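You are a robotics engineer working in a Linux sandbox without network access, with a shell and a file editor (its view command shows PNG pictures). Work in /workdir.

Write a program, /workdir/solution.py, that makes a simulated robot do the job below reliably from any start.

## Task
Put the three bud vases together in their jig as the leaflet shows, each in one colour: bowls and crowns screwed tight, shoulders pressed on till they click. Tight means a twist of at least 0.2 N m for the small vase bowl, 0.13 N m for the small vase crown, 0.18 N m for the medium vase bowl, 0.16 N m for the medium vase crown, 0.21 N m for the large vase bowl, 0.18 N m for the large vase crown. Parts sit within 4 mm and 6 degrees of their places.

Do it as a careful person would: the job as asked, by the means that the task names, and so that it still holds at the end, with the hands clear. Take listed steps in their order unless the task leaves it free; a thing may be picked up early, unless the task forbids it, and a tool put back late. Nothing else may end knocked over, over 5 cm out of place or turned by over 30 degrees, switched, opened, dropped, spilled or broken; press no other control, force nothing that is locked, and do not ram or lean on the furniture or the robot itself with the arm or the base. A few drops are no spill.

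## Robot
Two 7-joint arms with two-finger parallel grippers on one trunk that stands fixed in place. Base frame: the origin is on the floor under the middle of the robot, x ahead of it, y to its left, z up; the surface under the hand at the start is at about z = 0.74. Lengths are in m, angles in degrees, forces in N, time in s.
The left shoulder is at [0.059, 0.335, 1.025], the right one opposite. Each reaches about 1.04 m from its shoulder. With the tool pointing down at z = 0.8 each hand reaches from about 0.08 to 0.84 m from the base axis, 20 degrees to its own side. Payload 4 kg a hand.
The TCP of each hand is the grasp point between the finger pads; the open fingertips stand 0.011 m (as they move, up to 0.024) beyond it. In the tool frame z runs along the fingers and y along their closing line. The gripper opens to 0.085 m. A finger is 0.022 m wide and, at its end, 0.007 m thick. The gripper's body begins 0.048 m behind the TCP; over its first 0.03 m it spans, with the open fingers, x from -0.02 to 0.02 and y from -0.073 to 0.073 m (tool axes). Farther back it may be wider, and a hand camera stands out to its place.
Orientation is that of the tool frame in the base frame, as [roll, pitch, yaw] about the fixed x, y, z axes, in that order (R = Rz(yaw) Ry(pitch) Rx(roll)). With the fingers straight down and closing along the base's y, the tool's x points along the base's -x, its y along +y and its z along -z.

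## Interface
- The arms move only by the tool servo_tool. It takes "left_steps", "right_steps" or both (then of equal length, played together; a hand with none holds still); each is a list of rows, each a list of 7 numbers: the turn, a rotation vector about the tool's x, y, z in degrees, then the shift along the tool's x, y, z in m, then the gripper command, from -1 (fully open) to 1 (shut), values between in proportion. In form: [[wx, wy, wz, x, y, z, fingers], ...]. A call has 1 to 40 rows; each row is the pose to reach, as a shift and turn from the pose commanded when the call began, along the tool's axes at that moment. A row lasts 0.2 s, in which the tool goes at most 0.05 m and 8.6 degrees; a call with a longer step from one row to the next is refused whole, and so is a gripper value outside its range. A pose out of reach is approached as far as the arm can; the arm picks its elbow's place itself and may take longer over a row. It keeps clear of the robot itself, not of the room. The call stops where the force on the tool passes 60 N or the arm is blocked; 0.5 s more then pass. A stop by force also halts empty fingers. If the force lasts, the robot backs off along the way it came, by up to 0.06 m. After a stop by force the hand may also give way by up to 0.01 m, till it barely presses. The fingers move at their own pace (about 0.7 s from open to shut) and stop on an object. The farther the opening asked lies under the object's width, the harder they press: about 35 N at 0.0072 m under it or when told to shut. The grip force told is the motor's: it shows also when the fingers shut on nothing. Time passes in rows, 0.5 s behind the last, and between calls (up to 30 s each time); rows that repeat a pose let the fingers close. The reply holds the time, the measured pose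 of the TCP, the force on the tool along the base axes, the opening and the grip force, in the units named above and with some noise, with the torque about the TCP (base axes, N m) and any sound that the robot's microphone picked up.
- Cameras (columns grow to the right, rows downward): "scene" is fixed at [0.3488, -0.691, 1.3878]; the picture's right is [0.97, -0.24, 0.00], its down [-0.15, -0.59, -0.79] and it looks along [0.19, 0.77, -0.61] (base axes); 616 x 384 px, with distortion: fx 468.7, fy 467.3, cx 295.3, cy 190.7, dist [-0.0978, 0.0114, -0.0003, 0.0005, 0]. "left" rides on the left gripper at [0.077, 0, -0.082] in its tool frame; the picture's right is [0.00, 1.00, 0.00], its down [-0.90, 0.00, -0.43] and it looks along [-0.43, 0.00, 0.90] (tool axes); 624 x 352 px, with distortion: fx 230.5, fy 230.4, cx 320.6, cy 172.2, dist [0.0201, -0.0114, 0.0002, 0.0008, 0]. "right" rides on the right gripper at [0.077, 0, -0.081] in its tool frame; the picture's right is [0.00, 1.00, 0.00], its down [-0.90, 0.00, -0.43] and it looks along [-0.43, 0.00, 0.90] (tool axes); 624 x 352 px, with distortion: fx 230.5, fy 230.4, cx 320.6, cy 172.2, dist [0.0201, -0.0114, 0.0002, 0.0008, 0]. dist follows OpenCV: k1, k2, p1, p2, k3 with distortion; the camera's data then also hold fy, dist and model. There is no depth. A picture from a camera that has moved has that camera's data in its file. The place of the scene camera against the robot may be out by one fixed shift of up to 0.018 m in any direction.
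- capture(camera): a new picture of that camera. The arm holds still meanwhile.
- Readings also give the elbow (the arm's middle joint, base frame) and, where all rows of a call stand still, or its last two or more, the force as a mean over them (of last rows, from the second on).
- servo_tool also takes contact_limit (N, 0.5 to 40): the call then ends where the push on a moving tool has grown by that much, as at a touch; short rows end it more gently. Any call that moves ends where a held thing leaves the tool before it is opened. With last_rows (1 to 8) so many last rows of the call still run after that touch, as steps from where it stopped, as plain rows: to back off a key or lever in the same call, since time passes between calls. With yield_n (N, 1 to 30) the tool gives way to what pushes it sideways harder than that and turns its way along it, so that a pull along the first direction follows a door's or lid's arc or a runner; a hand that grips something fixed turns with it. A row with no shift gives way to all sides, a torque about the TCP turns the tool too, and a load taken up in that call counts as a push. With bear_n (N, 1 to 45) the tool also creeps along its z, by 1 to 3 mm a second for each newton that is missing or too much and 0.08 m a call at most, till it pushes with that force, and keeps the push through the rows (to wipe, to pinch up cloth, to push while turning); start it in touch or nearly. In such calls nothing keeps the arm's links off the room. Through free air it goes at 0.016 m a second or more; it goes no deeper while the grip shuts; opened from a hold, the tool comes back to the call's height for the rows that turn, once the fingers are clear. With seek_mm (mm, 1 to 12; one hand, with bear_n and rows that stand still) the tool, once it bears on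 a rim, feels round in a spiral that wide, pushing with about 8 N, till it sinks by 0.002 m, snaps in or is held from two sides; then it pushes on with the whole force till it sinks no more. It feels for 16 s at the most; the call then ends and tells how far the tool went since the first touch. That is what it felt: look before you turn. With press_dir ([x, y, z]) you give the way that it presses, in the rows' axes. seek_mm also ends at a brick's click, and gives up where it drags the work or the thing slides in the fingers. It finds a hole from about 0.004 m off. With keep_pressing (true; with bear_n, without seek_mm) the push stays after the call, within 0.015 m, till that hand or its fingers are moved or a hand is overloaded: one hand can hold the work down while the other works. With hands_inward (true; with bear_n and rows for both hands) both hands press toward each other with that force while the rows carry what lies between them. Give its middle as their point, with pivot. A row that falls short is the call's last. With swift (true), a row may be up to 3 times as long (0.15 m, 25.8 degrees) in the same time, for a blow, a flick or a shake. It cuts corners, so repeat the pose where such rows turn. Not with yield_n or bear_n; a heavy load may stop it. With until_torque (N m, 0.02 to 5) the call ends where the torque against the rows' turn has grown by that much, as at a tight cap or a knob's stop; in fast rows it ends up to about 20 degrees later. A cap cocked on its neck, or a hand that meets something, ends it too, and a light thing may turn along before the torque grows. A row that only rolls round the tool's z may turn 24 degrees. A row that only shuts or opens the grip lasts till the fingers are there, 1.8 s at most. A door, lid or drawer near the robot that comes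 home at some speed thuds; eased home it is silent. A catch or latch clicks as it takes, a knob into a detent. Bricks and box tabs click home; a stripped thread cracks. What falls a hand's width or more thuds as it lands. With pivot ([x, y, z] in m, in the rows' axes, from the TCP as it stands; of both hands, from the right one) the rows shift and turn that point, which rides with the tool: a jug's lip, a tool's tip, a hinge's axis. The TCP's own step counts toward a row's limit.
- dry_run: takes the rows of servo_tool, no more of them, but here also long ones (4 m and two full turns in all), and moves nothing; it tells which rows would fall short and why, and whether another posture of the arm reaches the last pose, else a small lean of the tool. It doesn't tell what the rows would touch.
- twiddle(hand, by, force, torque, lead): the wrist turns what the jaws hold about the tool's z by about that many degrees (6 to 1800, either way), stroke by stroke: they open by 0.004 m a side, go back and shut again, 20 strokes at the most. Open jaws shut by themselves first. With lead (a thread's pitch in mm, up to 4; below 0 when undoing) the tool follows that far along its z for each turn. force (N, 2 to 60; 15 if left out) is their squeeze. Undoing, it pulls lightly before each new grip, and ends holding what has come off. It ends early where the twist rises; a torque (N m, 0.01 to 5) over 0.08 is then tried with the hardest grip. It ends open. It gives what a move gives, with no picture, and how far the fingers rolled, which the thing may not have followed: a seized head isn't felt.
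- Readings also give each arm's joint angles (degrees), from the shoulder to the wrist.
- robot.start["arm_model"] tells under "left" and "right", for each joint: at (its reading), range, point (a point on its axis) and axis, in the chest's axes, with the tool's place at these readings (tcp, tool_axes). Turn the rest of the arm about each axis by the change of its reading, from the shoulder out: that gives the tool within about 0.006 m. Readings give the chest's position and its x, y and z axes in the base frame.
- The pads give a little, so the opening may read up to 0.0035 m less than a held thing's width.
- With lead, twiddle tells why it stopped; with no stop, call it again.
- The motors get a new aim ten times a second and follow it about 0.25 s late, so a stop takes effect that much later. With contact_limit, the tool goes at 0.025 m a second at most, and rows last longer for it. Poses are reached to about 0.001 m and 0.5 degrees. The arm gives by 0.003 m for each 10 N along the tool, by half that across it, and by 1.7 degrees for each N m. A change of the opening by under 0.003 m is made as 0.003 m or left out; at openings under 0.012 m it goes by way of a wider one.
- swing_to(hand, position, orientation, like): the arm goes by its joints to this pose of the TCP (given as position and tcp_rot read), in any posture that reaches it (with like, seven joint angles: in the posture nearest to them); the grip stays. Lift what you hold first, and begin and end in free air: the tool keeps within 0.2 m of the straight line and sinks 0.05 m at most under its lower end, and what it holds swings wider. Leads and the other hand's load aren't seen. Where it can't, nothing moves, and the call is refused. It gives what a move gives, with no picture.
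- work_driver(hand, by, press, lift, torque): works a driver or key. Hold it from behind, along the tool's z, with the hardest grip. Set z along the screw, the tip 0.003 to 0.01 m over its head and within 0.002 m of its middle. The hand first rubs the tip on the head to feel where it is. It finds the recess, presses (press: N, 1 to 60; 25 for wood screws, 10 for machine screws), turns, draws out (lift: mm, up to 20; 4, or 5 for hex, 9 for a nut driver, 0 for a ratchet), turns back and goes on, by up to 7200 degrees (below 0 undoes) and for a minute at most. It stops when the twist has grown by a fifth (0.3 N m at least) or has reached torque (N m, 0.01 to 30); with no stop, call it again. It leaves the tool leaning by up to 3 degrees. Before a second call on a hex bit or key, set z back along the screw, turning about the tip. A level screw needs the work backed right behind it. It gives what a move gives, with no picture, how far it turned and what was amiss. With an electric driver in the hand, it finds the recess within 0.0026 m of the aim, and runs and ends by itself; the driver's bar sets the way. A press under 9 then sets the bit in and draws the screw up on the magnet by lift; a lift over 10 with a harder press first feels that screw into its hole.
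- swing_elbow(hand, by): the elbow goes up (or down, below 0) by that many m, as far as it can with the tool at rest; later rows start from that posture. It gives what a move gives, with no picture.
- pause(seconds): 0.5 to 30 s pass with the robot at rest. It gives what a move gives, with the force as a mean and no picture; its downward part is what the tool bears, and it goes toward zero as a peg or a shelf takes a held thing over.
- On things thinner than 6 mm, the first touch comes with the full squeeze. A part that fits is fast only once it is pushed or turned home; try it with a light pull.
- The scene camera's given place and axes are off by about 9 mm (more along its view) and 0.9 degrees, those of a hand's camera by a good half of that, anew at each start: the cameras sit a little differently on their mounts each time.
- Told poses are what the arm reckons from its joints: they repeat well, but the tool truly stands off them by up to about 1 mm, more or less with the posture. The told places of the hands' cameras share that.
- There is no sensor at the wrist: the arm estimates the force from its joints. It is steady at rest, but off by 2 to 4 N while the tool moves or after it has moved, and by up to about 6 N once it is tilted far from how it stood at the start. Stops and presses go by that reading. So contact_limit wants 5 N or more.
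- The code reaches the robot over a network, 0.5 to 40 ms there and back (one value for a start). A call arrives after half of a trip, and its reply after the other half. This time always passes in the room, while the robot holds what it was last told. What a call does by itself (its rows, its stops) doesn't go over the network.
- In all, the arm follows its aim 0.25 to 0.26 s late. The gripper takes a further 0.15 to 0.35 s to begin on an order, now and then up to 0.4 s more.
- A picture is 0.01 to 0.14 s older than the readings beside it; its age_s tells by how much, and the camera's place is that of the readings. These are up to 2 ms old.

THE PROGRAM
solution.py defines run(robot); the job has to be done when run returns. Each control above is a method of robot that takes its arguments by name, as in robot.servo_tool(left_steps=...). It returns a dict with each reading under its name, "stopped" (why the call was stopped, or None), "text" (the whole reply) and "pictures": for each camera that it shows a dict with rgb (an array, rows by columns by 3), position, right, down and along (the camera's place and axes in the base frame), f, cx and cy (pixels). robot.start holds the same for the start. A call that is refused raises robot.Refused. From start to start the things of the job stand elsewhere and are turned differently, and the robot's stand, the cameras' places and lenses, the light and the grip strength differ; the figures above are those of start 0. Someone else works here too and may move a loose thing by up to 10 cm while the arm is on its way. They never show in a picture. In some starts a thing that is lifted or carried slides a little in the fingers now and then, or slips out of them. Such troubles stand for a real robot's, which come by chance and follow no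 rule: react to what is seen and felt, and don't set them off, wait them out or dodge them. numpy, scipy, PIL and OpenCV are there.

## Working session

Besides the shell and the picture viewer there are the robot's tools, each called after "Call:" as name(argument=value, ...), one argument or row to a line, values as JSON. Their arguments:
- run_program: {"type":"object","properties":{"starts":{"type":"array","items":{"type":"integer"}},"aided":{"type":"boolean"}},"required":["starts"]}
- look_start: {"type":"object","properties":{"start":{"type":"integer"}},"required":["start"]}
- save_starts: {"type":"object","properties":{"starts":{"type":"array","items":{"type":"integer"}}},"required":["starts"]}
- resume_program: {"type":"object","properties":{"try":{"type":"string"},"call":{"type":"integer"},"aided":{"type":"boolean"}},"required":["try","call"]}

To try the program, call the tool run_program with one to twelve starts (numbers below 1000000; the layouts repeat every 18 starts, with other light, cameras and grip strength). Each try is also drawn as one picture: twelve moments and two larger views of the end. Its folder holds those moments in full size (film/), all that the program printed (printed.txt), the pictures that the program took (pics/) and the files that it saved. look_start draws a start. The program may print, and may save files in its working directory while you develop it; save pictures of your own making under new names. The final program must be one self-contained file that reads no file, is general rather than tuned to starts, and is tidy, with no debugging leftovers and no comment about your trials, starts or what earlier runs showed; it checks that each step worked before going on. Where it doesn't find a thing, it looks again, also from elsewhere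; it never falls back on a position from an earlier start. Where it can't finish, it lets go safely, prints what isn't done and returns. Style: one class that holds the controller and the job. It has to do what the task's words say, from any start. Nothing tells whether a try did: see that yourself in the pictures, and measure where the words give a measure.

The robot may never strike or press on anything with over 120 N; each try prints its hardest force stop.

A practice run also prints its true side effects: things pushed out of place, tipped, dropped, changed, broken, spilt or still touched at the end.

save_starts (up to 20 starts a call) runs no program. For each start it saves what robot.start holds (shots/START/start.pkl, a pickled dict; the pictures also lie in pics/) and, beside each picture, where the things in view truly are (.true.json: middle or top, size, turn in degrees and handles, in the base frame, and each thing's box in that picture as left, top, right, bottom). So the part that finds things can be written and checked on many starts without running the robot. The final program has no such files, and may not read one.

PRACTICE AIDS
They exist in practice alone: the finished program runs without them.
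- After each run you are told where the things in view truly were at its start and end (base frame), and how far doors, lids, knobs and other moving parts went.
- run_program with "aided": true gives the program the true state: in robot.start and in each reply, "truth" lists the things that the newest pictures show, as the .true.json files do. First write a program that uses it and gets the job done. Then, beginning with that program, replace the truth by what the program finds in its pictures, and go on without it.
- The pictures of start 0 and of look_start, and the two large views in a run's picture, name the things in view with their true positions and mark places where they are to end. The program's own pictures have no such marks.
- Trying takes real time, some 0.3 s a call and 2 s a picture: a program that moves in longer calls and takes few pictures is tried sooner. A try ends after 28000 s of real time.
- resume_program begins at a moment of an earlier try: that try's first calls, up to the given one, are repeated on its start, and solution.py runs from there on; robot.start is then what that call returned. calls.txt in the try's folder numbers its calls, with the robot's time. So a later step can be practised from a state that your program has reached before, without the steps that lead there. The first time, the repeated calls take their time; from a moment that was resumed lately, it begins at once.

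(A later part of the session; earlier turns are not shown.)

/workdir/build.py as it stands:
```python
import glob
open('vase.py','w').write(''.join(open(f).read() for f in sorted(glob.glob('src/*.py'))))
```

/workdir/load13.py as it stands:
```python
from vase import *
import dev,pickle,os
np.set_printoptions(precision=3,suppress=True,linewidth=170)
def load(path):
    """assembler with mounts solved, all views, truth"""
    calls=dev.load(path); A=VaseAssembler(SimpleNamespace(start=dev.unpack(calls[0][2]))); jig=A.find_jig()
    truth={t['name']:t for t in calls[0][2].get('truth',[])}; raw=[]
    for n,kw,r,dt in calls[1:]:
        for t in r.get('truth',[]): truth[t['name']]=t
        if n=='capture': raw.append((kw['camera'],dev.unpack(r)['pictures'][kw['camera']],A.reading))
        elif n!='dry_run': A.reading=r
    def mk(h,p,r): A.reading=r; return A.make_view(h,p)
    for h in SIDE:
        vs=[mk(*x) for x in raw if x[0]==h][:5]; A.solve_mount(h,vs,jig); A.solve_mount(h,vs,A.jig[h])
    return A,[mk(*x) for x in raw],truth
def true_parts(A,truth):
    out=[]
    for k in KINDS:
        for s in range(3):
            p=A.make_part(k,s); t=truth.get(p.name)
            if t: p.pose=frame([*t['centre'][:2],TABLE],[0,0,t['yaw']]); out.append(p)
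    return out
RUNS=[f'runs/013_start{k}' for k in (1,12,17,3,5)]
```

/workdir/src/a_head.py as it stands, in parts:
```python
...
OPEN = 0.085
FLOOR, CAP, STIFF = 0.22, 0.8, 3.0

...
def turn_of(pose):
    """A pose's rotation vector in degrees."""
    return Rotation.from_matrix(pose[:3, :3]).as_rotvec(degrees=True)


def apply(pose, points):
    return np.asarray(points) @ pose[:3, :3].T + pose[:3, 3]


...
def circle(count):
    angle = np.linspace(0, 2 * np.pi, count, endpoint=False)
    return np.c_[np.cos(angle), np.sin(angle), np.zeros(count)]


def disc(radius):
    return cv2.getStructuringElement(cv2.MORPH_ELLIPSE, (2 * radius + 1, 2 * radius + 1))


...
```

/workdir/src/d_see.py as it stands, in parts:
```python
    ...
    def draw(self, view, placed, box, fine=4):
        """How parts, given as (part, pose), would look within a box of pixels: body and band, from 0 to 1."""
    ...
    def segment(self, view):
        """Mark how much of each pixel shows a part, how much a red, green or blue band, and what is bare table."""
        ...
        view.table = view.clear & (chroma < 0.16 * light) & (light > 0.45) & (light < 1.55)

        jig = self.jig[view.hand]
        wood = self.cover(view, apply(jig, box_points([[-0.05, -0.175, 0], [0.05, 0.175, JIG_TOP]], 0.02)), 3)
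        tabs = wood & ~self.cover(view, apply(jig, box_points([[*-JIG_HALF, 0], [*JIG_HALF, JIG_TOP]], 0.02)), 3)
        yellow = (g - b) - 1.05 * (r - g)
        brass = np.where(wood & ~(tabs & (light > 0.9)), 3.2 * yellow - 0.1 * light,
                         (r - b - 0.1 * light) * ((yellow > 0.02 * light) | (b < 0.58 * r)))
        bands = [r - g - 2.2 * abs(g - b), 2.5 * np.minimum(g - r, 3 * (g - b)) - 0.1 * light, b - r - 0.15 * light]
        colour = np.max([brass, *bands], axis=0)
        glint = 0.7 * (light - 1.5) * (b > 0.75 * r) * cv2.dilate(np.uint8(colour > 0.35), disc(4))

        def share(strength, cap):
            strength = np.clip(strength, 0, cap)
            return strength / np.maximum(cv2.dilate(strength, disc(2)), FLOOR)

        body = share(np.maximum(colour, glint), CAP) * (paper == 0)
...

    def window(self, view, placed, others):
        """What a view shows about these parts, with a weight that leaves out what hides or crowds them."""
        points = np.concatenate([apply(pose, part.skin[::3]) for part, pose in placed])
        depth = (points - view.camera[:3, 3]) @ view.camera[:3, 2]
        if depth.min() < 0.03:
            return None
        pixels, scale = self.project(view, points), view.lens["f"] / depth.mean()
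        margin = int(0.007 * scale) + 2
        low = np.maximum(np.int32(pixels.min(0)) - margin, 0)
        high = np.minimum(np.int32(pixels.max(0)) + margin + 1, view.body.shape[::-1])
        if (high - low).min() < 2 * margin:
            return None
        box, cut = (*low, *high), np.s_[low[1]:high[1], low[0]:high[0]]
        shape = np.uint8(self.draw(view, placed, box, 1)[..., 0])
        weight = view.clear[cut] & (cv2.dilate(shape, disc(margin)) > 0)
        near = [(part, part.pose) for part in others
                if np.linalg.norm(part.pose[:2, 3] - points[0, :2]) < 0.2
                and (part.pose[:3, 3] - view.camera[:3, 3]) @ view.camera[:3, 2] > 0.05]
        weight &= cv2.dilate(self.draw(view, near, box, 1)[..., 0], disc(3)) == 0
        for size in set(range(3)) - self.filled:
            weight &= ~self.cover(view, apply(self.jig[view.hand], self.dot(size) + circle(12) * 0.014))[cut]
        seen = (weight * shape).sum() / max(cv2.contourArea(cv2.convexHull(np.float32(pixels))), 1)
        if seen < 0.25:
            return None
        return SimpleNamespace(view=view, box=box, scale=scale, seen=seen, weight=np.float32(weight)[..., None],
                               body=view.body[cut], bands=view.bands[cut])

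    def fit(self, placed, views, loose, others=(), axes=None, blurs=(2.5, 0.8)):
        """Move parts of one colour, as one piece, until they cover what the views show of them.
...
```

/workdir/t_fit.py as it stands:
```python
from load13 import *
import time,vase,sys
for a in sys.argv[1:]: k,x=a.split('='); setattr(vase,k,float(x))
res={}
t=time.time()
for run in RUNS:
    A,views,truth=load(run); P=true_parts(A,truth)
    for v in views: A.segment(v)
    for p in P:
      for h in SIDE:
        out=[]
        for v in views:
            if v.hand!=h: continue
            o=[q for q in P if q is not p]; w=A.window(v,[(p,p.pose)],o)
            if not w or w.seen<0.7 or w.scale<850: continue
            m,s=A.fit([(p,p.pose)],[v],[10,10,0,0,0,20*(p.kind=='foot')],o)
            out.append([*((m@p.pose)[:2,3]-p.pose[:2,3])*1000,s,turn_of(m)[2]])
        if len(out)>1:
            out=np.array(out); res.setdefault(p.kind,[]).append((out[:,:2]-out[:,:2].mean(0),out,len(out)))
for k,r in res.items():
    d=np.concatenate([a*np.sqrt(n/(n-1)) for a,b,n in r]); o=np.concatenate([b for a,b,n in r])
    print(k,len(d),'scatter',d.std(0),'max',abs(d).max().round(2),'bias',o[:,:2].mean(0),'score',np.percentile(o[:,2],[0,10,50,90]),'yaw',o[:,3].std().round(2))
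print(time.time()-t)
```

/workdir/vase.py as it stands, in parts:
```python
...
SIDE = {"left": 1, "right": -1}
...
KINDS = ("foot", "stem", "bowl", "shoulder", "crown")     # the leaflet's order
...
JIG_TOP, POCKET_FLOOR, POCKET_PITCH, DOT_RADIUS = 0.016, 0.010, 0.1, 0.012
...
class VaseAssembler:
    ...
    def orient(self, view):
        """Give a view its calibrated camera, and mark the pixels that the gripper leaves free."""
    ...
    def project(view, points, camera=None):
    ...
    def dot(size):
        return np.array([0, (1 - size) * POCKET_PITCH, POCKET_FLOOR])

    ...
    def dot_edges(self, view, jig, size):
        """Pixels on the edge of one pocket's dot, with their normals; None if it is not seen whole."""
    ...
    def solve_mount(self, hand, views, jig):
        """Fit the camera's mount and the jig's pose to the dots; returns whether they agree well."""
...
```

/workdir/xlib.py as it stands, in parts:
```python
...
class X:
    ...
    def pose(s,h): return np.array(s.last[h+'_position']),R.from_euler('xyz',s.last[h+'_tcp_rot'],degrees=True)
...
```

View /workdir/v/c.png

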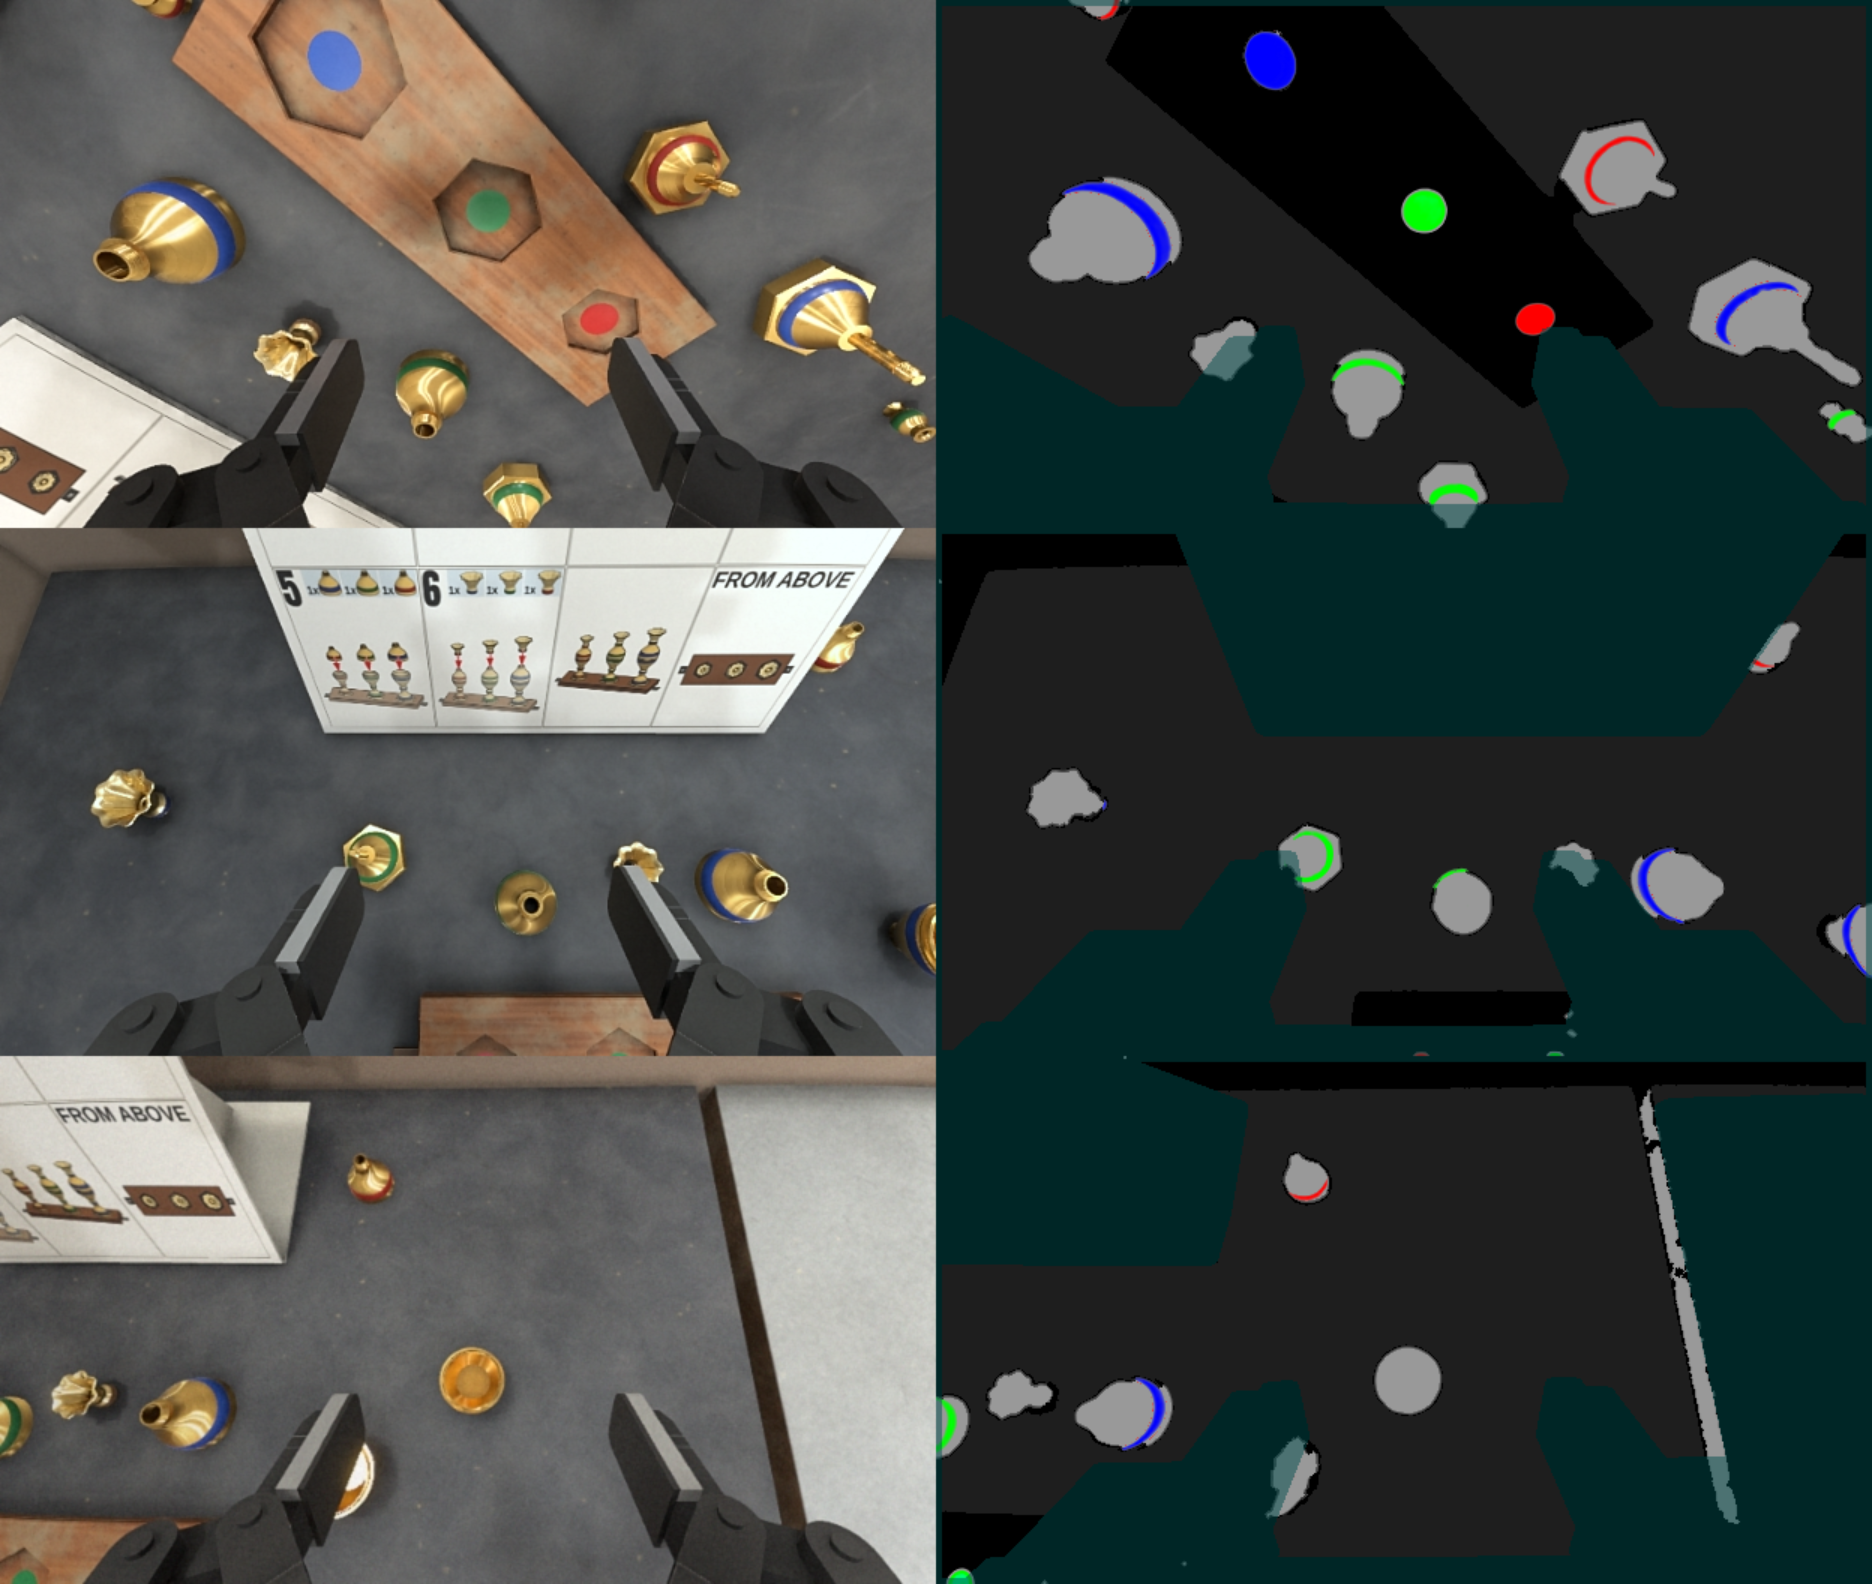

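```bash
cd /workdir; cat > t_dots.py <<'E'
from load13 import *
for run in RUNS[:5]:
    A,views,truth=load(run); print(run)
    for h in SIDE:
        line=[]
        for i,v in enumerate(views):
            if v.hand!=h: continue
            row=[]
            for s in range(3):
                e=A.dot_edges(v,A.jig[h],s)
                if e:
                    c=apply(A.jig[h],A.dot(s)); o=A.project(v,c+circle(36)*DOT_RADIUS); d=((e[0]-o)*e[1]).sum(1)
                    sol=np.linalg.lstsq(np.c_[e[1],np.ones(36)],d,rcond=None)[0]; row.append('%+.1f,%+.1f'%tuple(sol[:2]))
                else: row.append('   --    ')
            if any('--' not in r for r in row): print(' ',h,i,row,'age',v.lens['age_s'], 'told-tool',(np.linalg.inv(v.tool)@v.told)[:3,3]*1000,turn_of(np.linalg.inv(v.tool)@v.told).round(2))
E
python3 t_dots.py | head -60
```

```text
runs/013_start1
  left 0 ['+0.0,+0.0', '+0.1,+0.1', '+0.1,+0.1'] age 0.024 told-tool [ 76.89    0.245 -81.466] [-20.06 -19.92  88.43]
  left 1 ['   --    ', '+0.0,+0.2', '+0.0,+0.1'] age 0.029 told-tool [ 77.322  -0.136 -81.435] [-19.95 -19.91  88.46]
  left 2 ['-0.0,-0.1', '+0.0,-0.1', '   --    '] age 0.048 told-tool [ 77.151   0.042 -81.3  ] [-19.99 -19.87  88.4 ]
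  left 3 ['-0.0,-0.0', '-0.1,-0.0', '+0.1,-0.1'] age 0.044 told-tool [ 76.565   0.562 -81.268] [-20.05 -20.05  88.38]
  left 4 ['   --    ', '-0.2,+0.0', '-0.1,-0.1'] age 0.029 told-tool [ 76.367  -0.312 -81.036] [-20.   -20.1   88.41]
  left 5 ['   --    ', '   --    ', '-0.3,+0.3'] age 0.018 told-tool [ 76.521   0.12  -81.463] [-20.11 -20.05  88.38]
  left 6 ['-0.1,+0.1', '+0.0,+0.2', '+0.0,+0.2'] age 0.047 told-tool [ 76.568   0.373 -81.354] [-20.07 -20.07  88.31]
  left 9 ['+0.9,+0.5', '   --    ', '   --    '] age 0.024 told-tool [ 76.472   0.609 -81.605] [-20.   -20.02  88.33]
  left 10 ['+1.0,-0.5', '   --    ', '   --    '] age 0.043 told-tool [ 76.546   0.442 -81.559] [-20.04 -19.99  88.34]
  right 11 ['-0.2,+0.2', '-0.3,+0.2', '-0.3,+0.0'] age 0.043 told-tool [ 76.71   -0.069 -81.634] [-20.07 -20.07  88.42]
  right 12 ['-0.1,+0.0', '-0.1,+0.1', '   --    '] age 0.029 told-tool [ 77.306  -0.198 -82.235] [-20.04 -19.9   88.4 ]
  right 13 ['+0.2,-0.1', '+0.1,-0.1', '+0.2,-0.2'] age 0.024 told-tool [ 76.823   0.378 -81.833] [-20.06 -19.99  88.32]
  right 14 ['   --    ', '+0.1,+0.1', '-0.0,-0.0'] age 0.03 told-tool [ 76.605   0.3   -81.902] [-19.94 -20.1   88.37]
  right 15 ['+0.1,-0.0', '+0.2,-0.0', '-0.0,-0.0'] age 0.015 told-tool [ 76.761  -0.23  -82.   ] [-19.96 -20.03  88.32]
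  right 16 ['+0.3,+0.5', '-0.1,+0.4', '-0.5,+0.2'] age 0.046 told-tool [ 77.01    0.043 -81.858] [-20.11 -20.02  88.39]
  right 17 ['+0.5,+0.2', '+0.3,+0.2', '+0.2,+0.1'] age 0.042 told-tool [ 77.014   0.2   -81.939] [-20.03 -19.98  88.36]
  right 20 ['   --    ', '+1.4,+0.9', '+1.1,+0.9'] age 0.029 told-tool [ 76.77    0.165 -81.939] [-20.03 -20.    88.34]
  right 21 ['   --    ', '   --    ', '+0.9,+1.9'] age 0.025 told-tool [ 76.816  -0.078 -81.799] [-20.09 -20.01  88.37]
runs/013_start12
  left 0 ['-0.0,+0.1', '-0.0,+0.3', '+0.1,+0.2'] age 0.043 told-tool [ 76.284  -0.423 -81.637] [-20.09 -20.1   88.32]
  left 1 ['-0.1,-0.0', '-0.2,+0.1', '-0.1,+0.1'] age 0.023 told-tool [ 76.901   0.193 -81.469] [-20.05 -19.85  88.33]
  left 2 ['+0.0,-0.0', '+0.2,+0.1', '   --    '] age 0.024 told-tool [ 76.408  -0.098 -81.1  ] [-20.18 -20.04  88.39]
  left 3 ['+0.0,-0.0', '+0.0,-0.1', '+0.2,-0.0'] age 0.026 told-tool [ 76.954  -0.849 -81.436] [-20.03 -20.1   88.26]
  left 4 ['   --    ', '-0.0,-0.2', '-0.1,-0.4'] age 0.027 told-tool [ 77.358  -0.372 -81.336] [-19.85 -20.13  88.25]
  left 5 ['+0.5,+1.2', '+0.1,+1.2', '-0.1,+1.3'] age 0.045 told-tool [ 76.513  -0.634 -81.05 ] [-20.05 -20.2   88.29]
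  left 6 ['-0.5,+0.6', '-0.6,+0.6', '-0.8,+0.5'] age 0.043 told-tool [ 76.442  -0.734 -81.173] [-20.08 -20.09  88.29]
  left 9 ['-0.9,+2.0', '   --    ', '   --    '] age 0.023 told-tool [ 76.848  -0.568 -81.087] [-20.08 -20.19  88.35]
  right 11 ['-0.2,+0.1', '-0.3,+0.1', '-0.2,+0.0'] age 0.038 told-tool [ 76.998  -0.52  -82.402] [-19.93 -20.15  88.26]
  right 12 ['-0.1,+0.1', '-0.1,-0.1', '   --    '] age 0.041 told-tool [ 76.625  -0.133 -82.202] [-20.24 -19.96  88.32]
  right 13 ['+0.2,+0.0', '+0.2,-0.0', '+0.2,-0.0'] age 0.042 told-tool [ 76.812  -0.143 -82.07 ] [-20.02 -20.09  88.33]
  right 14 ['   --    ', '+0.1,+0.1', '-0.0,-0.1'] age 0.044 told-tool [ 77.351  -0.003 -82.031] [-19.83 -20.14  88.28]
  right 15 ['+0.1,+0.0', '+0.1,+0.0', '+0.1,-0.1'] age 0.021 told-tool [ 77.021   0.26  -82.034] [-19.87 -19.8   88.34]
  right 16 ['+0.9,-1.2', '+1.1,-1.1', '+1.0,-1.0'] age 0.03 told-tool [ 77.087  -0.266 -82.036] [-20.12 -20.13  88.34]
  right 17 ['-1.2,-1.2', '-0.8,-1.1', '-0.5,-1.2'] age 0.029 told-tool [ 76.97   -0.225 -82.382] [-20.12 -20.14  88.36]
  right 20 ['   --    ', '-2.0,-3.5', '-1.5,-3.6'] age 0.028 told-tool [ 77.089  -0.377 -82.15 ] [-20.07 -20.14  88.31]
  right 21 ['   --    ', '+0.1,-4.2', '+0.4,-4.3'] age 0.026 told-tool [ 76.942  -0.043 -82.091] [-20.09 -20.15  88.35]
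runs/013_start17
  left 0 ['-0.1,-0.0', '+0.1,-0.1', '+0.2,-0.0'] age 0.107 told-tool [ 76.202   0.422 -81.335] [-19.88 -20.02  88.44]
  left 1 ['+0.2,+0.0', '-0.1,-0.1', '+0.0,-0.0'] age 0.102 told-tool [ 77.374   0.202 -81.671] [-19.98 -20.04  88.4 ]
  left 2 ['-0.1,+0.1', '-0.1,+0.0', '   --    '] age 0.097 told-tool [ 76.459   0.372 -81.503] [-19.93 -20.    88.41]
  left 3 ['+0.1,+0.1', '-0.0,+0.1', '-0.2,-0.0'] age 0.093 told-tool [ 76.411  -0.408 -81.302] [-19.91 -20.03  88.43]
  left 4 ['   --    ', '+0.2,+0.1', '+0.1,-0.0'] age 0.098 told-tool [ 76.443  -0.555 -81.266] [-19.98 -19.87  88.47]
  left 5 ['   --    ', '+0.5,+1.0', '+0.3,+0.9'] age 0.119 told-tool [ 76.129   0.009 -81.491] [-19.99 -19.97  88.44]
  left 6 ['-0.1,+0.3', '-0.3,+0.6', '-0.6,+0.4'] age 0.115 told-tool [ 76.585  -0.126 -81.151] [-19.92 -20.01  88.42]
  left 9 ['-0.8,+1.9', '   --    ', '   --    '] age 0.097 told-tool [ 76.449   0.185 -81.586] [-19.93 -19.97  88.39]
  right 11 ['+0.1,+0.1', '-0.0,-0.0', '-0.1,-0.1'] age 0.101 told-tool [ 76.774  -0.08  -81.966] [-19.92 -19.95  88.44]
  right 12 ['-0.0,+0.1', '+0.0,-0.1', '   --    '] age 0.096 told-tool [ 76.858   0.057 -82.234] [-20.   -20.04  88.44]
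  right 13 ['+0.0,+0.0', '+0.0,+0.1', '-0.1,-0.0'] age 0.091 told-tool [ 76.589  -0.007 -82.167] [-19.91 -19.96  88.41]
  right 14 ['   --    ', '+0.0,+0.0', '-0.0,+0.0'] age 0.096 told-tool [ 77.04   -0.061 -82.069] [-19.96 -19.96  88.45]
  right 15 ['+0.1,+0.1', '+0.1,+0.0', '-0.1,+0.1'] age 0.102 told-tool [ 77.313  -0.233 -82.066] [-20.09 -19.93  88.38]
  right 16 ['+0.1,-0.6', '+0.3,-0.7', '+0.3,-0.6'] age 0.086 told-tool [ 77.04    0.049 -82.176] [-19.93 -20.    88.46]
  right 17 ['-0.3,-0.4', '-0.2,-0.4', '-0.2,-0.5'] age 0.115 told-tool [ 76.821  -0.129 -82.1  ] [-19.94 -19.97  88.4 ]
  right 20 ['   --    ', '-0.4,-1.0', '-0.3,-1.2'] age 0.103 told-tool [ 76.876   0.066 -82.247] [-19.96 -19.92  88.41]
  right 21 ['   --    ', '   --    ', '+0.3,-0.9'] age 0.099 told-tool [ 76.872  -0.137 -82.293] [-19.97 -19.92  88.4 ]
runs/013_start3
  left 0 ['-0.0,-0.2', '+0.1,-0.1', '-0.0,-0.2'] age 0.015 told-tool [ 74.409   0.144 -77.041] [-20.02 -20.02  88.32]
  left 1 ['+0.2,+0.0', '-0.1,-0.1', '+0.3,-0.1'] age 0.015 told-tool [ 75.38    0.558 -77.074] [-20.11 -19.97  88.35]
  left 2 ['-0.2,+0.1', '-0.1,+0.1', '   --    '] age 0.034 told-tool [ 74.375   0.674 -77.413] [-19.99 -20.07  88.37]
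  left 3 ['-0.2,+0.1', '-0.0,+0.1', '+0.0,-0.0'] age 0.043 told-tool [ 74.451  -0.337 -77.33 ] [-19.95 -20.08  88.35]Exception ignored on flushing sys.stdout:
BrokenPipeError: [Errno 32] Broken pipe
```

```bash
cd /workdir; python3 - <<'E'
s=open('load13.py').read()
s=s.replace("vs=[mk(*x) for x in raw if x[0]==h][:5]; A.solve_mount(h,vs,jig); A.solve_mount(h,vs,A.jig[h])","vs=[mk(*x) for x in raw if x[0]==h][:11]; A.solve_mount(h,vs[:5],jig); [A.orient(v) for v in vs]; A.solve_mount(h,vs,A.jig[h]); A.solve_mount(h,vs,A.jig[h])")
open('load13.py','w').write(s)
E
cat > t_dots.py <<'E'
from load13 import *
for run in RUNS[:5]:
    A,views,truth=load(run); print(run)
    for h in SIDE:
        print(' ',h,A.mount[h][:3,3]*1000,turn_of(A.mount[h]).round(2),A.jig[h][:2,3]*1000,turn_of(A.jig[h])[2].round(2)); line=[]
        for i,v in enumerate(views):
            if v.hand!=h: continue
            row=[]
            for s in range(3):
                e=A.dot_edges(v,A.jig[h],s)
                if e:
                    c=apply(A.jig[h],A.dot(s)); o=A.project(v,c+circle(36)*DOT_RADIUS); d=((e[0]-o)*e[1]).sum(1)
                    row.append(np.linalg.lstsq(np.c_[e[1],np.ones(36)],d,rcond=None)[0][:2])
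            if row: line.append('%+.1f,%+.1f'%tuple(np.mean(row,0)))
        print('     ',*line)
E
python3 t_dots.py; python3 t_fit.py
```

```text
runs/013_start1
  left [3.695 1.39  5.22 ] [-0.48 -0.6  -0.22] [560.764 -20.984] -0.06
      -0.0,+0.0 +0.1,+0.2 -0.0,-0.2 +0.1,-0.0 -0.2,-0.1 -0.6,+0.2 -0.2,+0.0 +0.4,+0.2 +0.4,-0.6
  right [ 4.3   -0.517  5.952] [-0.59 -0.18  0.21] [561.748 -20.308] -0.0
      -0.4,+0.2 +0.0,+0.1 +0.2,-0.1 +0.1,+0.1 +0.0,+0.0 -0.0,-0.1 -0.1,-0.1 +0.0,-0.1 +0.2,+0.3
runs/013_start12
  left [ 0.09  -1.302  2.244] [ 0.14 -0.14 -0.39] [561.007  80.192] -0.05
      +0.1,+0.1 -0.1,+0.1 +0.1,-0.0 +0.1,+0.0 -0.0,-0.4 -0.1,+0.2 -0.1,-0.1 +0.2,+0.0
  right [-4.71   4.505 -0.499] [-0.25 -0.15  0.35] [561.509  80.62 ] 0.03
      -0.3,+0.0 -0.1,+0.0 +0.2,-0.0 +0.2,+0.1 +0.1,-0.1 -0.1,+0.0 -0.1,-0.1 -0.0,-0.0 +0.2,+0.0
runs/013_start17
  left [-1.597 -2.568  6.335] [ 0.23  0.2  -0.29] [511.594 -69.792] -0.05
      -0.0,-0.1 +0.0,-0.0 -0.1,+0.0 -0.1,+0.1 +0.1,-0.0 +0.1,+0.1 +0.0,-0.2 +0.1,-0.1
  right [-1.67  -6.533  8.743] [ 0.37  0.34 -0.04] [511.98  -69.798] 0.01
      -0.0,+0.0 +0.1,+0.0 +0.0,+0.1 +0.0,+0.0 -0.0,+0.1 -0.0,-0.1 -0.1,-0.1 -0.0,-0.1 +0.2,+0.3
runs/013_start3
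  left [ -4.247   2.188 -16.991] [-0.27  0.25  0.55] [511.267  30.593] -0.02
      +0.0,-0.2 +0.1,-0.0 -0.1,+0.1 -0.0,+0.1 +0.1,+0.1 +0.1,+0.1 -0.1,-0.1 +0.1,+0.0
  right [-3.016  2.836  9.083] [-0.23 -0.25  0.03] [511.553  30.537] 0.07
      +0.1,-0.1 +0.1,+0.1 -0.1,+0.0 +0.1,+0.2 -0.1,-0.0 -0.1,-0.1 -0.1,-0.1 +0.2,+0.3
runs/013_start5
  left [-0.104 -3.733 -2.723] [ 0.24 -0.32  0.46] [611.409  79.211] -0.06
      +0.1,-0.2 +0.1,+0.2 +0.1,-0.0 -0.1,-0.1 -0.1,+0.2 -0.0,+0.2 -0.1,-0.1 +0.0,-0.0
  right [-0.007 -3.902 -1.5  ] [-0.22 -0.55  0.25] [610.32   79.091] -0.02
      -0.2,-0.0 -0.1,+0.1 +0.1,-0.1 +0.1,+0.3 -0.0,-0.2 +0.4,+0.1 +0.2,-0.2 -0.3,+0.0 -0.4,+0.1
foot 77 scatter [0.59  0.971] max 2.99 bias [-0.936  0.451] score [0.521 0.804 0.85  0.893] yaw 1.56
stem 43 scatter [0.666 0.685] max 2.4 bias [-0.723 -0.691] score [0.474 0.658 0.787 0.835] yaw 0.0
bowl 26 scatter [0.411 0.674] max 1.32 bias [-0.541  0.004] score [0.817 0.836 0.896 0.951] yaw 0.0
shoulder 66 scatter [0.353 0.71 ] max 2.13 bias [-0.332 -0.04 ] score [0.768 0.8   0.849 0.88 ] yaw 0.0
crown 53 scatter [0.294 0.419] max 1.44 bias [-0.612 -0.252] score [0.707 0.814 0.873 0.905] yaw 0.0
19.76761221885681
```

```bash
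cd /workdir
cat > t_ov.py <<'E'
from load13 import *
import sys
best={}
for run in RUNS:
    A,views,truth=load(run); P=true_parts(A,truth)
    for v in views: A.segment(v)
    for p in P:
        o=[q for q in P if q is not p]
        for v in views:
            w=A.window(v,[(p,p.pose)],o)
            if not w or w.seen<0.75 or w.scale<900: continue
            d=p.pose[:3,3]-v.camera[:3,3]; ob=np.degrees(np.arctan2(np.hypot(*d[:2]),-d[2]))
            m,s=A.fit([(p,p.pose)],[v],[10,10,0,0,0,20*(p.kind=='foot')],o); w=A.window(v,[(p,m@p.pose)],o)
            if not w: continue
            l,t,r,b=w.box; k=max(1,int(150/max(r-l,b-t)+.5)); md=A.draw(v,[(p,m@p.pose)],w.box)
            im=np.uint8(np.clip(v.rgb[t:b,l:r],0,255)); e=(w.body-md[...,0])*w.weight[...,0]; eb=(w.bands[...,p.size]-md[...,1])*w.weight[...,0]
            df=np.uint8(np.clip(np.dstack([np.maximum(e,0)+np.maximum(eb,0),np.maximum(eb,0)+np.maximum(-eb,0),np.maximum(-e,0)+np.maximum(-eb,0)])+.2*md[...,:1],0,1)*255)
            f=150/max(r-l,b-t); tile=np.zeros((150,300,3),np.uint8)
            for j,x in enumerate((im,df)):
                x=cv2.resize(x,None,fx=f,fy=f,interpolation=cv2.INTER_CUBIC)[:150,:150]; tile[:x.shape[0],j*150:j*150+x.shape[1]]=x
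            cv2.putText(tile,'%.2f %d'%(s,ob),(2,12),0,.4,(255,255,255)); best.setdefault((p.kind,p.size),[]).append((w.scale*(.3+np.sin(np.radians(ob))),tile))
rows=[]
for k in KINDS:
    L=[]
    for s in range(3): L+= ([t for _,t in sorted(best[k,s],key=lambda e:-e[0])]+[np.zeros((150,300,3),np.uint8)]*4)[:4]
    rows+=[np.hstack([L[0],L[1],L[4],L[5],L[8],L[9]]),np.hstack([L[2],L[3],L[6],L[7],L[10],L[11]])]
cv2.imwrite('v/c.png',np.vstack(rows)[...,::-1])
E
rm -f v/*.png; python3 t_ov.py
```

```text
Traceback (most recent call last):
  File "/workdir/t_ov.py", line 25, in <module>
    for s in range(3): L+= ([t for _,t in sorted(best[k,s],key=lambda e:-e[0])]+[np.zeros((150,300,3),np.uint8)]*4)[:4]
                                                 ~~~~^^^^^
KeyError: ('bowl', 2)
```

View /workdir/v/c.png

```text
The path /workdir/v/c.png does not exist. Please provide a valid path.
```

```bash
cd /workdir; sed -i 's/sorted(best\[k,s\]/sorted(best.get((k,s),[])/; s/w.scale<900/w.scale<700/' t_ov.py; python3 t_ov.py
```

```text
(no output)
```

View /workdir/v/c.png

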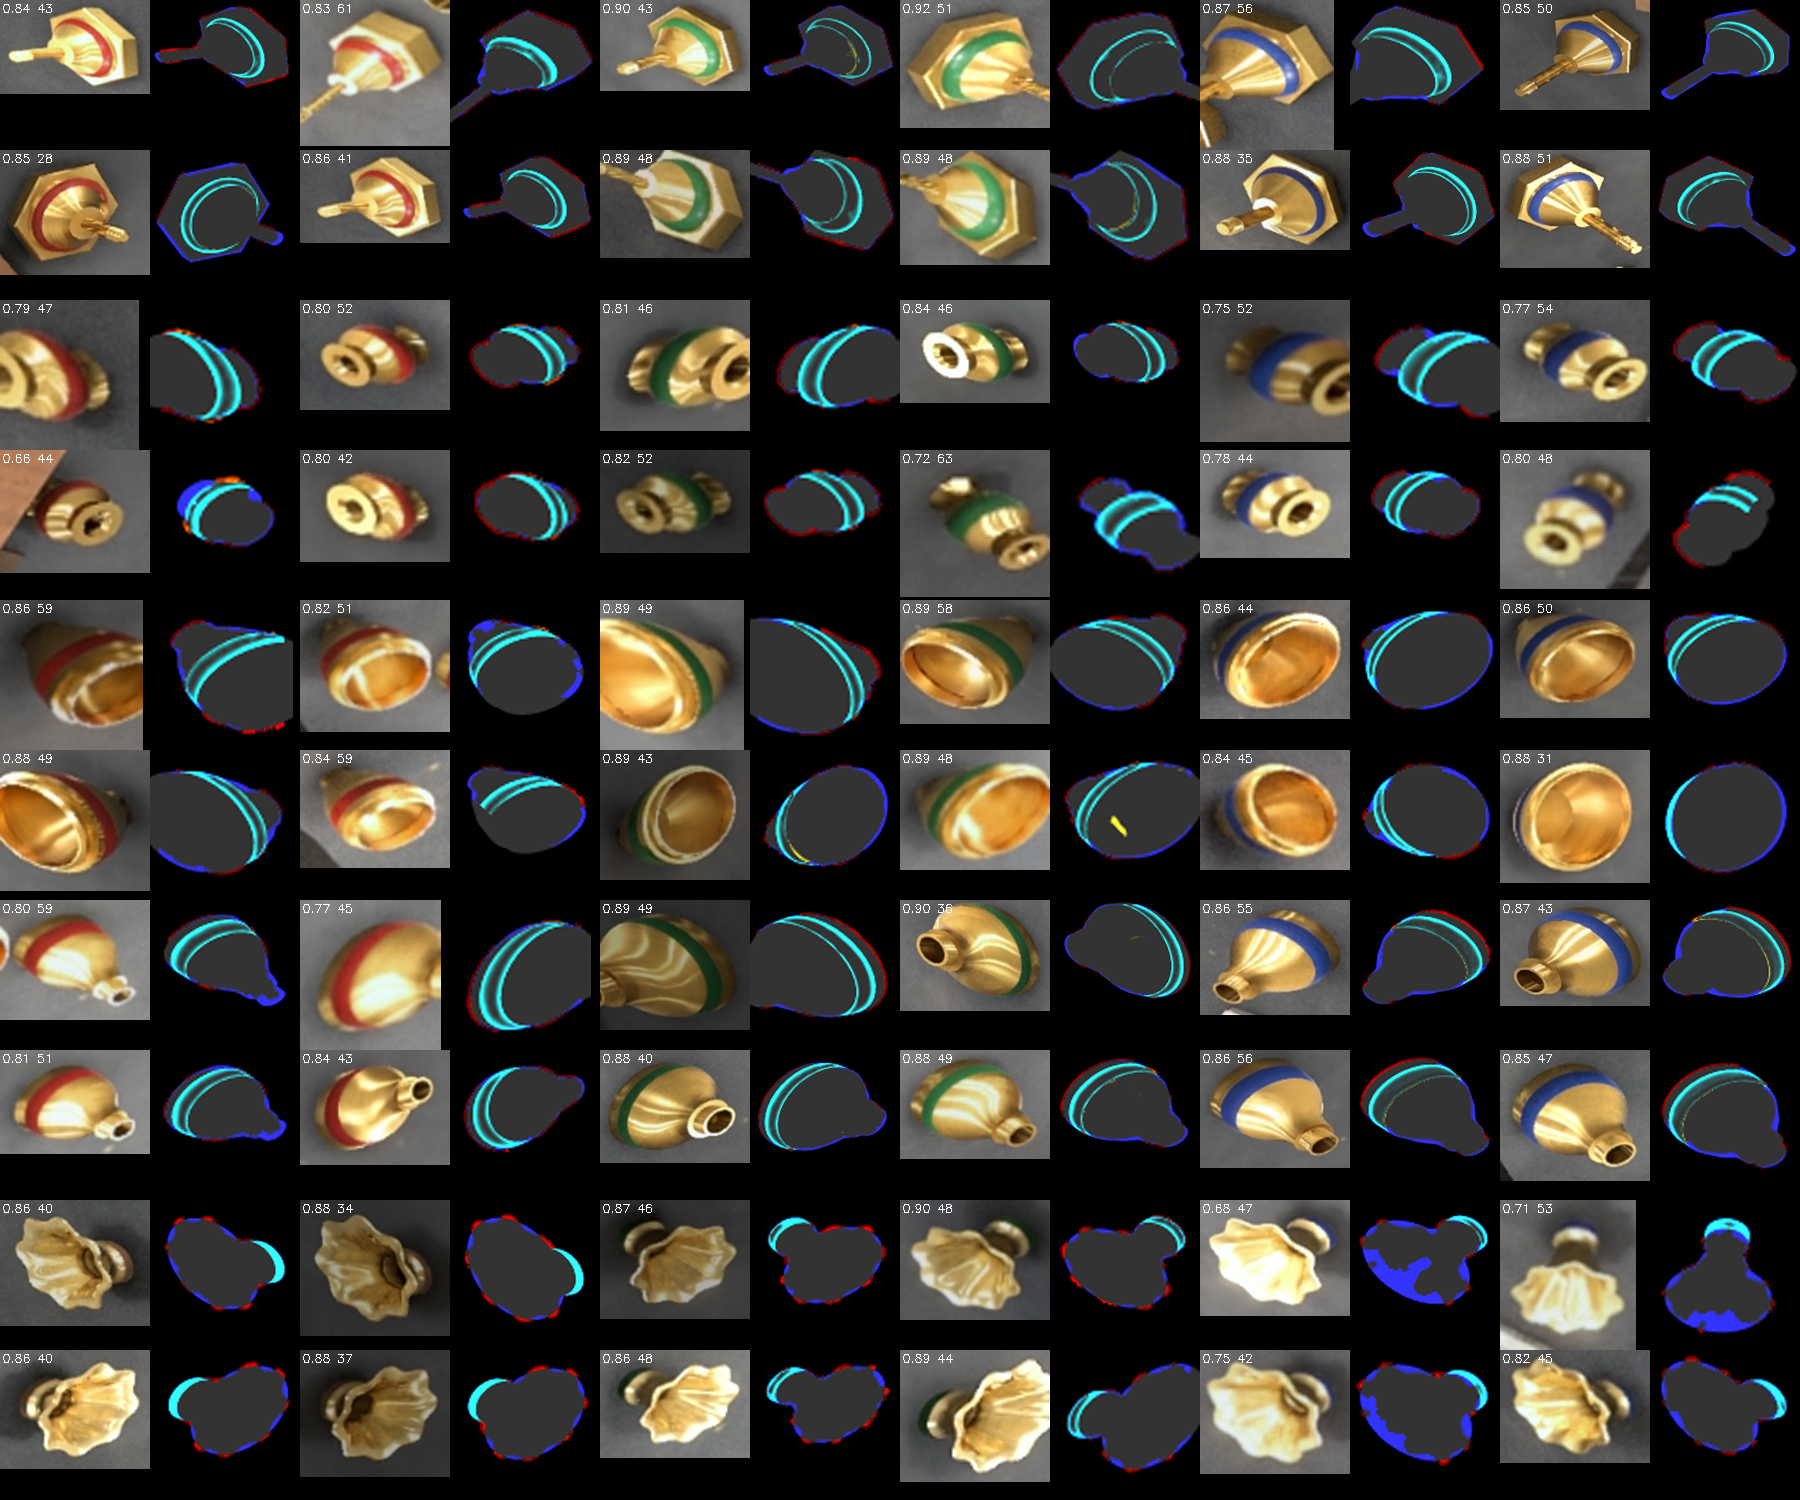

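```bash
cd /workdir; python3 - <<'E'
s=open('src/d_see.py').read()
a=s.index("        bands = [r - g - 2.2"); b=s.index("    def window")
s=s[:a]+'''        dyed = [np.uint8(strength > 0.1) for strength in
                (r - g - 2.2 * abs(g - b), 2.5 * np.minimum(g - r, 3 * (g - b)) - 0.1 * light, b - r - 0.15 * light)]
        colour = np.maximum(brass, chroma * cv2.dilate(np.max(dyed, axis=0), disc(1)))
        glint = np.maximum(light - 1.35, 0) * cv2.dilate(np.uint8(colour > 0.35), disc(4)) * (~wood | (b > 0.75 * r))
        strength = np.clip(np.maximum(colour, 0) + glint, 0, CAP) * (paper == 0)
        solid = cv2.morphologyEx(np.uint8(strength > FLOOR), cv2.MORPH_CLOSE, disc(2))
        solid = cv2.morphologyEx(np.uint8(ndimage.binary_fill_holes(solid)), cv2.MORPH_OPEN, disc(1))
        edge = strength / np.maximum(cv2.dilate(strength, disc(2)), 2 * FLOOR)
        view.body = np.maximum(edge * cv2.dilate(solid, disc(2)), cv2.erode(solid, disc(2)))
        view.bands = np.zeros_like(view.rgb)
        for size, hue in enumerate((r - 1.9 * g + 0.9 * b, g - r, b - r)):
            low, high = cv2.erode(hue, disc(2)), cv2.dilate(hue, disc(2))
            view.bands[..., size] = np.maximum((hue - low) / (high - low + 0.02) * cv2.dilate(dyed[size], disc(2)),
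                                               cv2.erode(dyed[size], disc(1))) * view.body

'''+s[b:]
open('src/d_see.py','w').write(s)
s=open('src/a_head.py').read().replace("FLOOR, CAP, STIFF = 0.22, 0.8, 3.0","FLOOR, CAP, STIFF = 0.13, 0.9, 3.0"); open('src/a_head.py','w').write(s)
E
python3 build.py; rm -f v/*.png; python3 t_ov.py; python3 t_fit.py
```

```text
foot 77 scatter [0.607 0.979] max 2.97 bias [-0.918  0.492] score [0.523 0.787 0.852 0.882] yaw 2.38
stem 43 scatter [0.643 0.636] max 2.57 bias [-0.698 -0.612] score [0.527 0.7   0.787 0.841] yaw 0.0
bowl 26 scatter [0.234 0.638] max 1.54 bias [-0.502 -0.182] score [0.841 0.858 0.893 0.94 ] yaw 0.0
shoulder 66 scatter [0.408 0.874] max 2.53 bias [-0.254 -0.082] score [0.71  0.8   0.856 0.882] yaw 0.0
crown 53 scatter [0.33  0.373] max 1.11 bias [-0.637 -0.344] score [0.697 0.782 0.867 0.904] yaw 0.0
14.605662822723389
```

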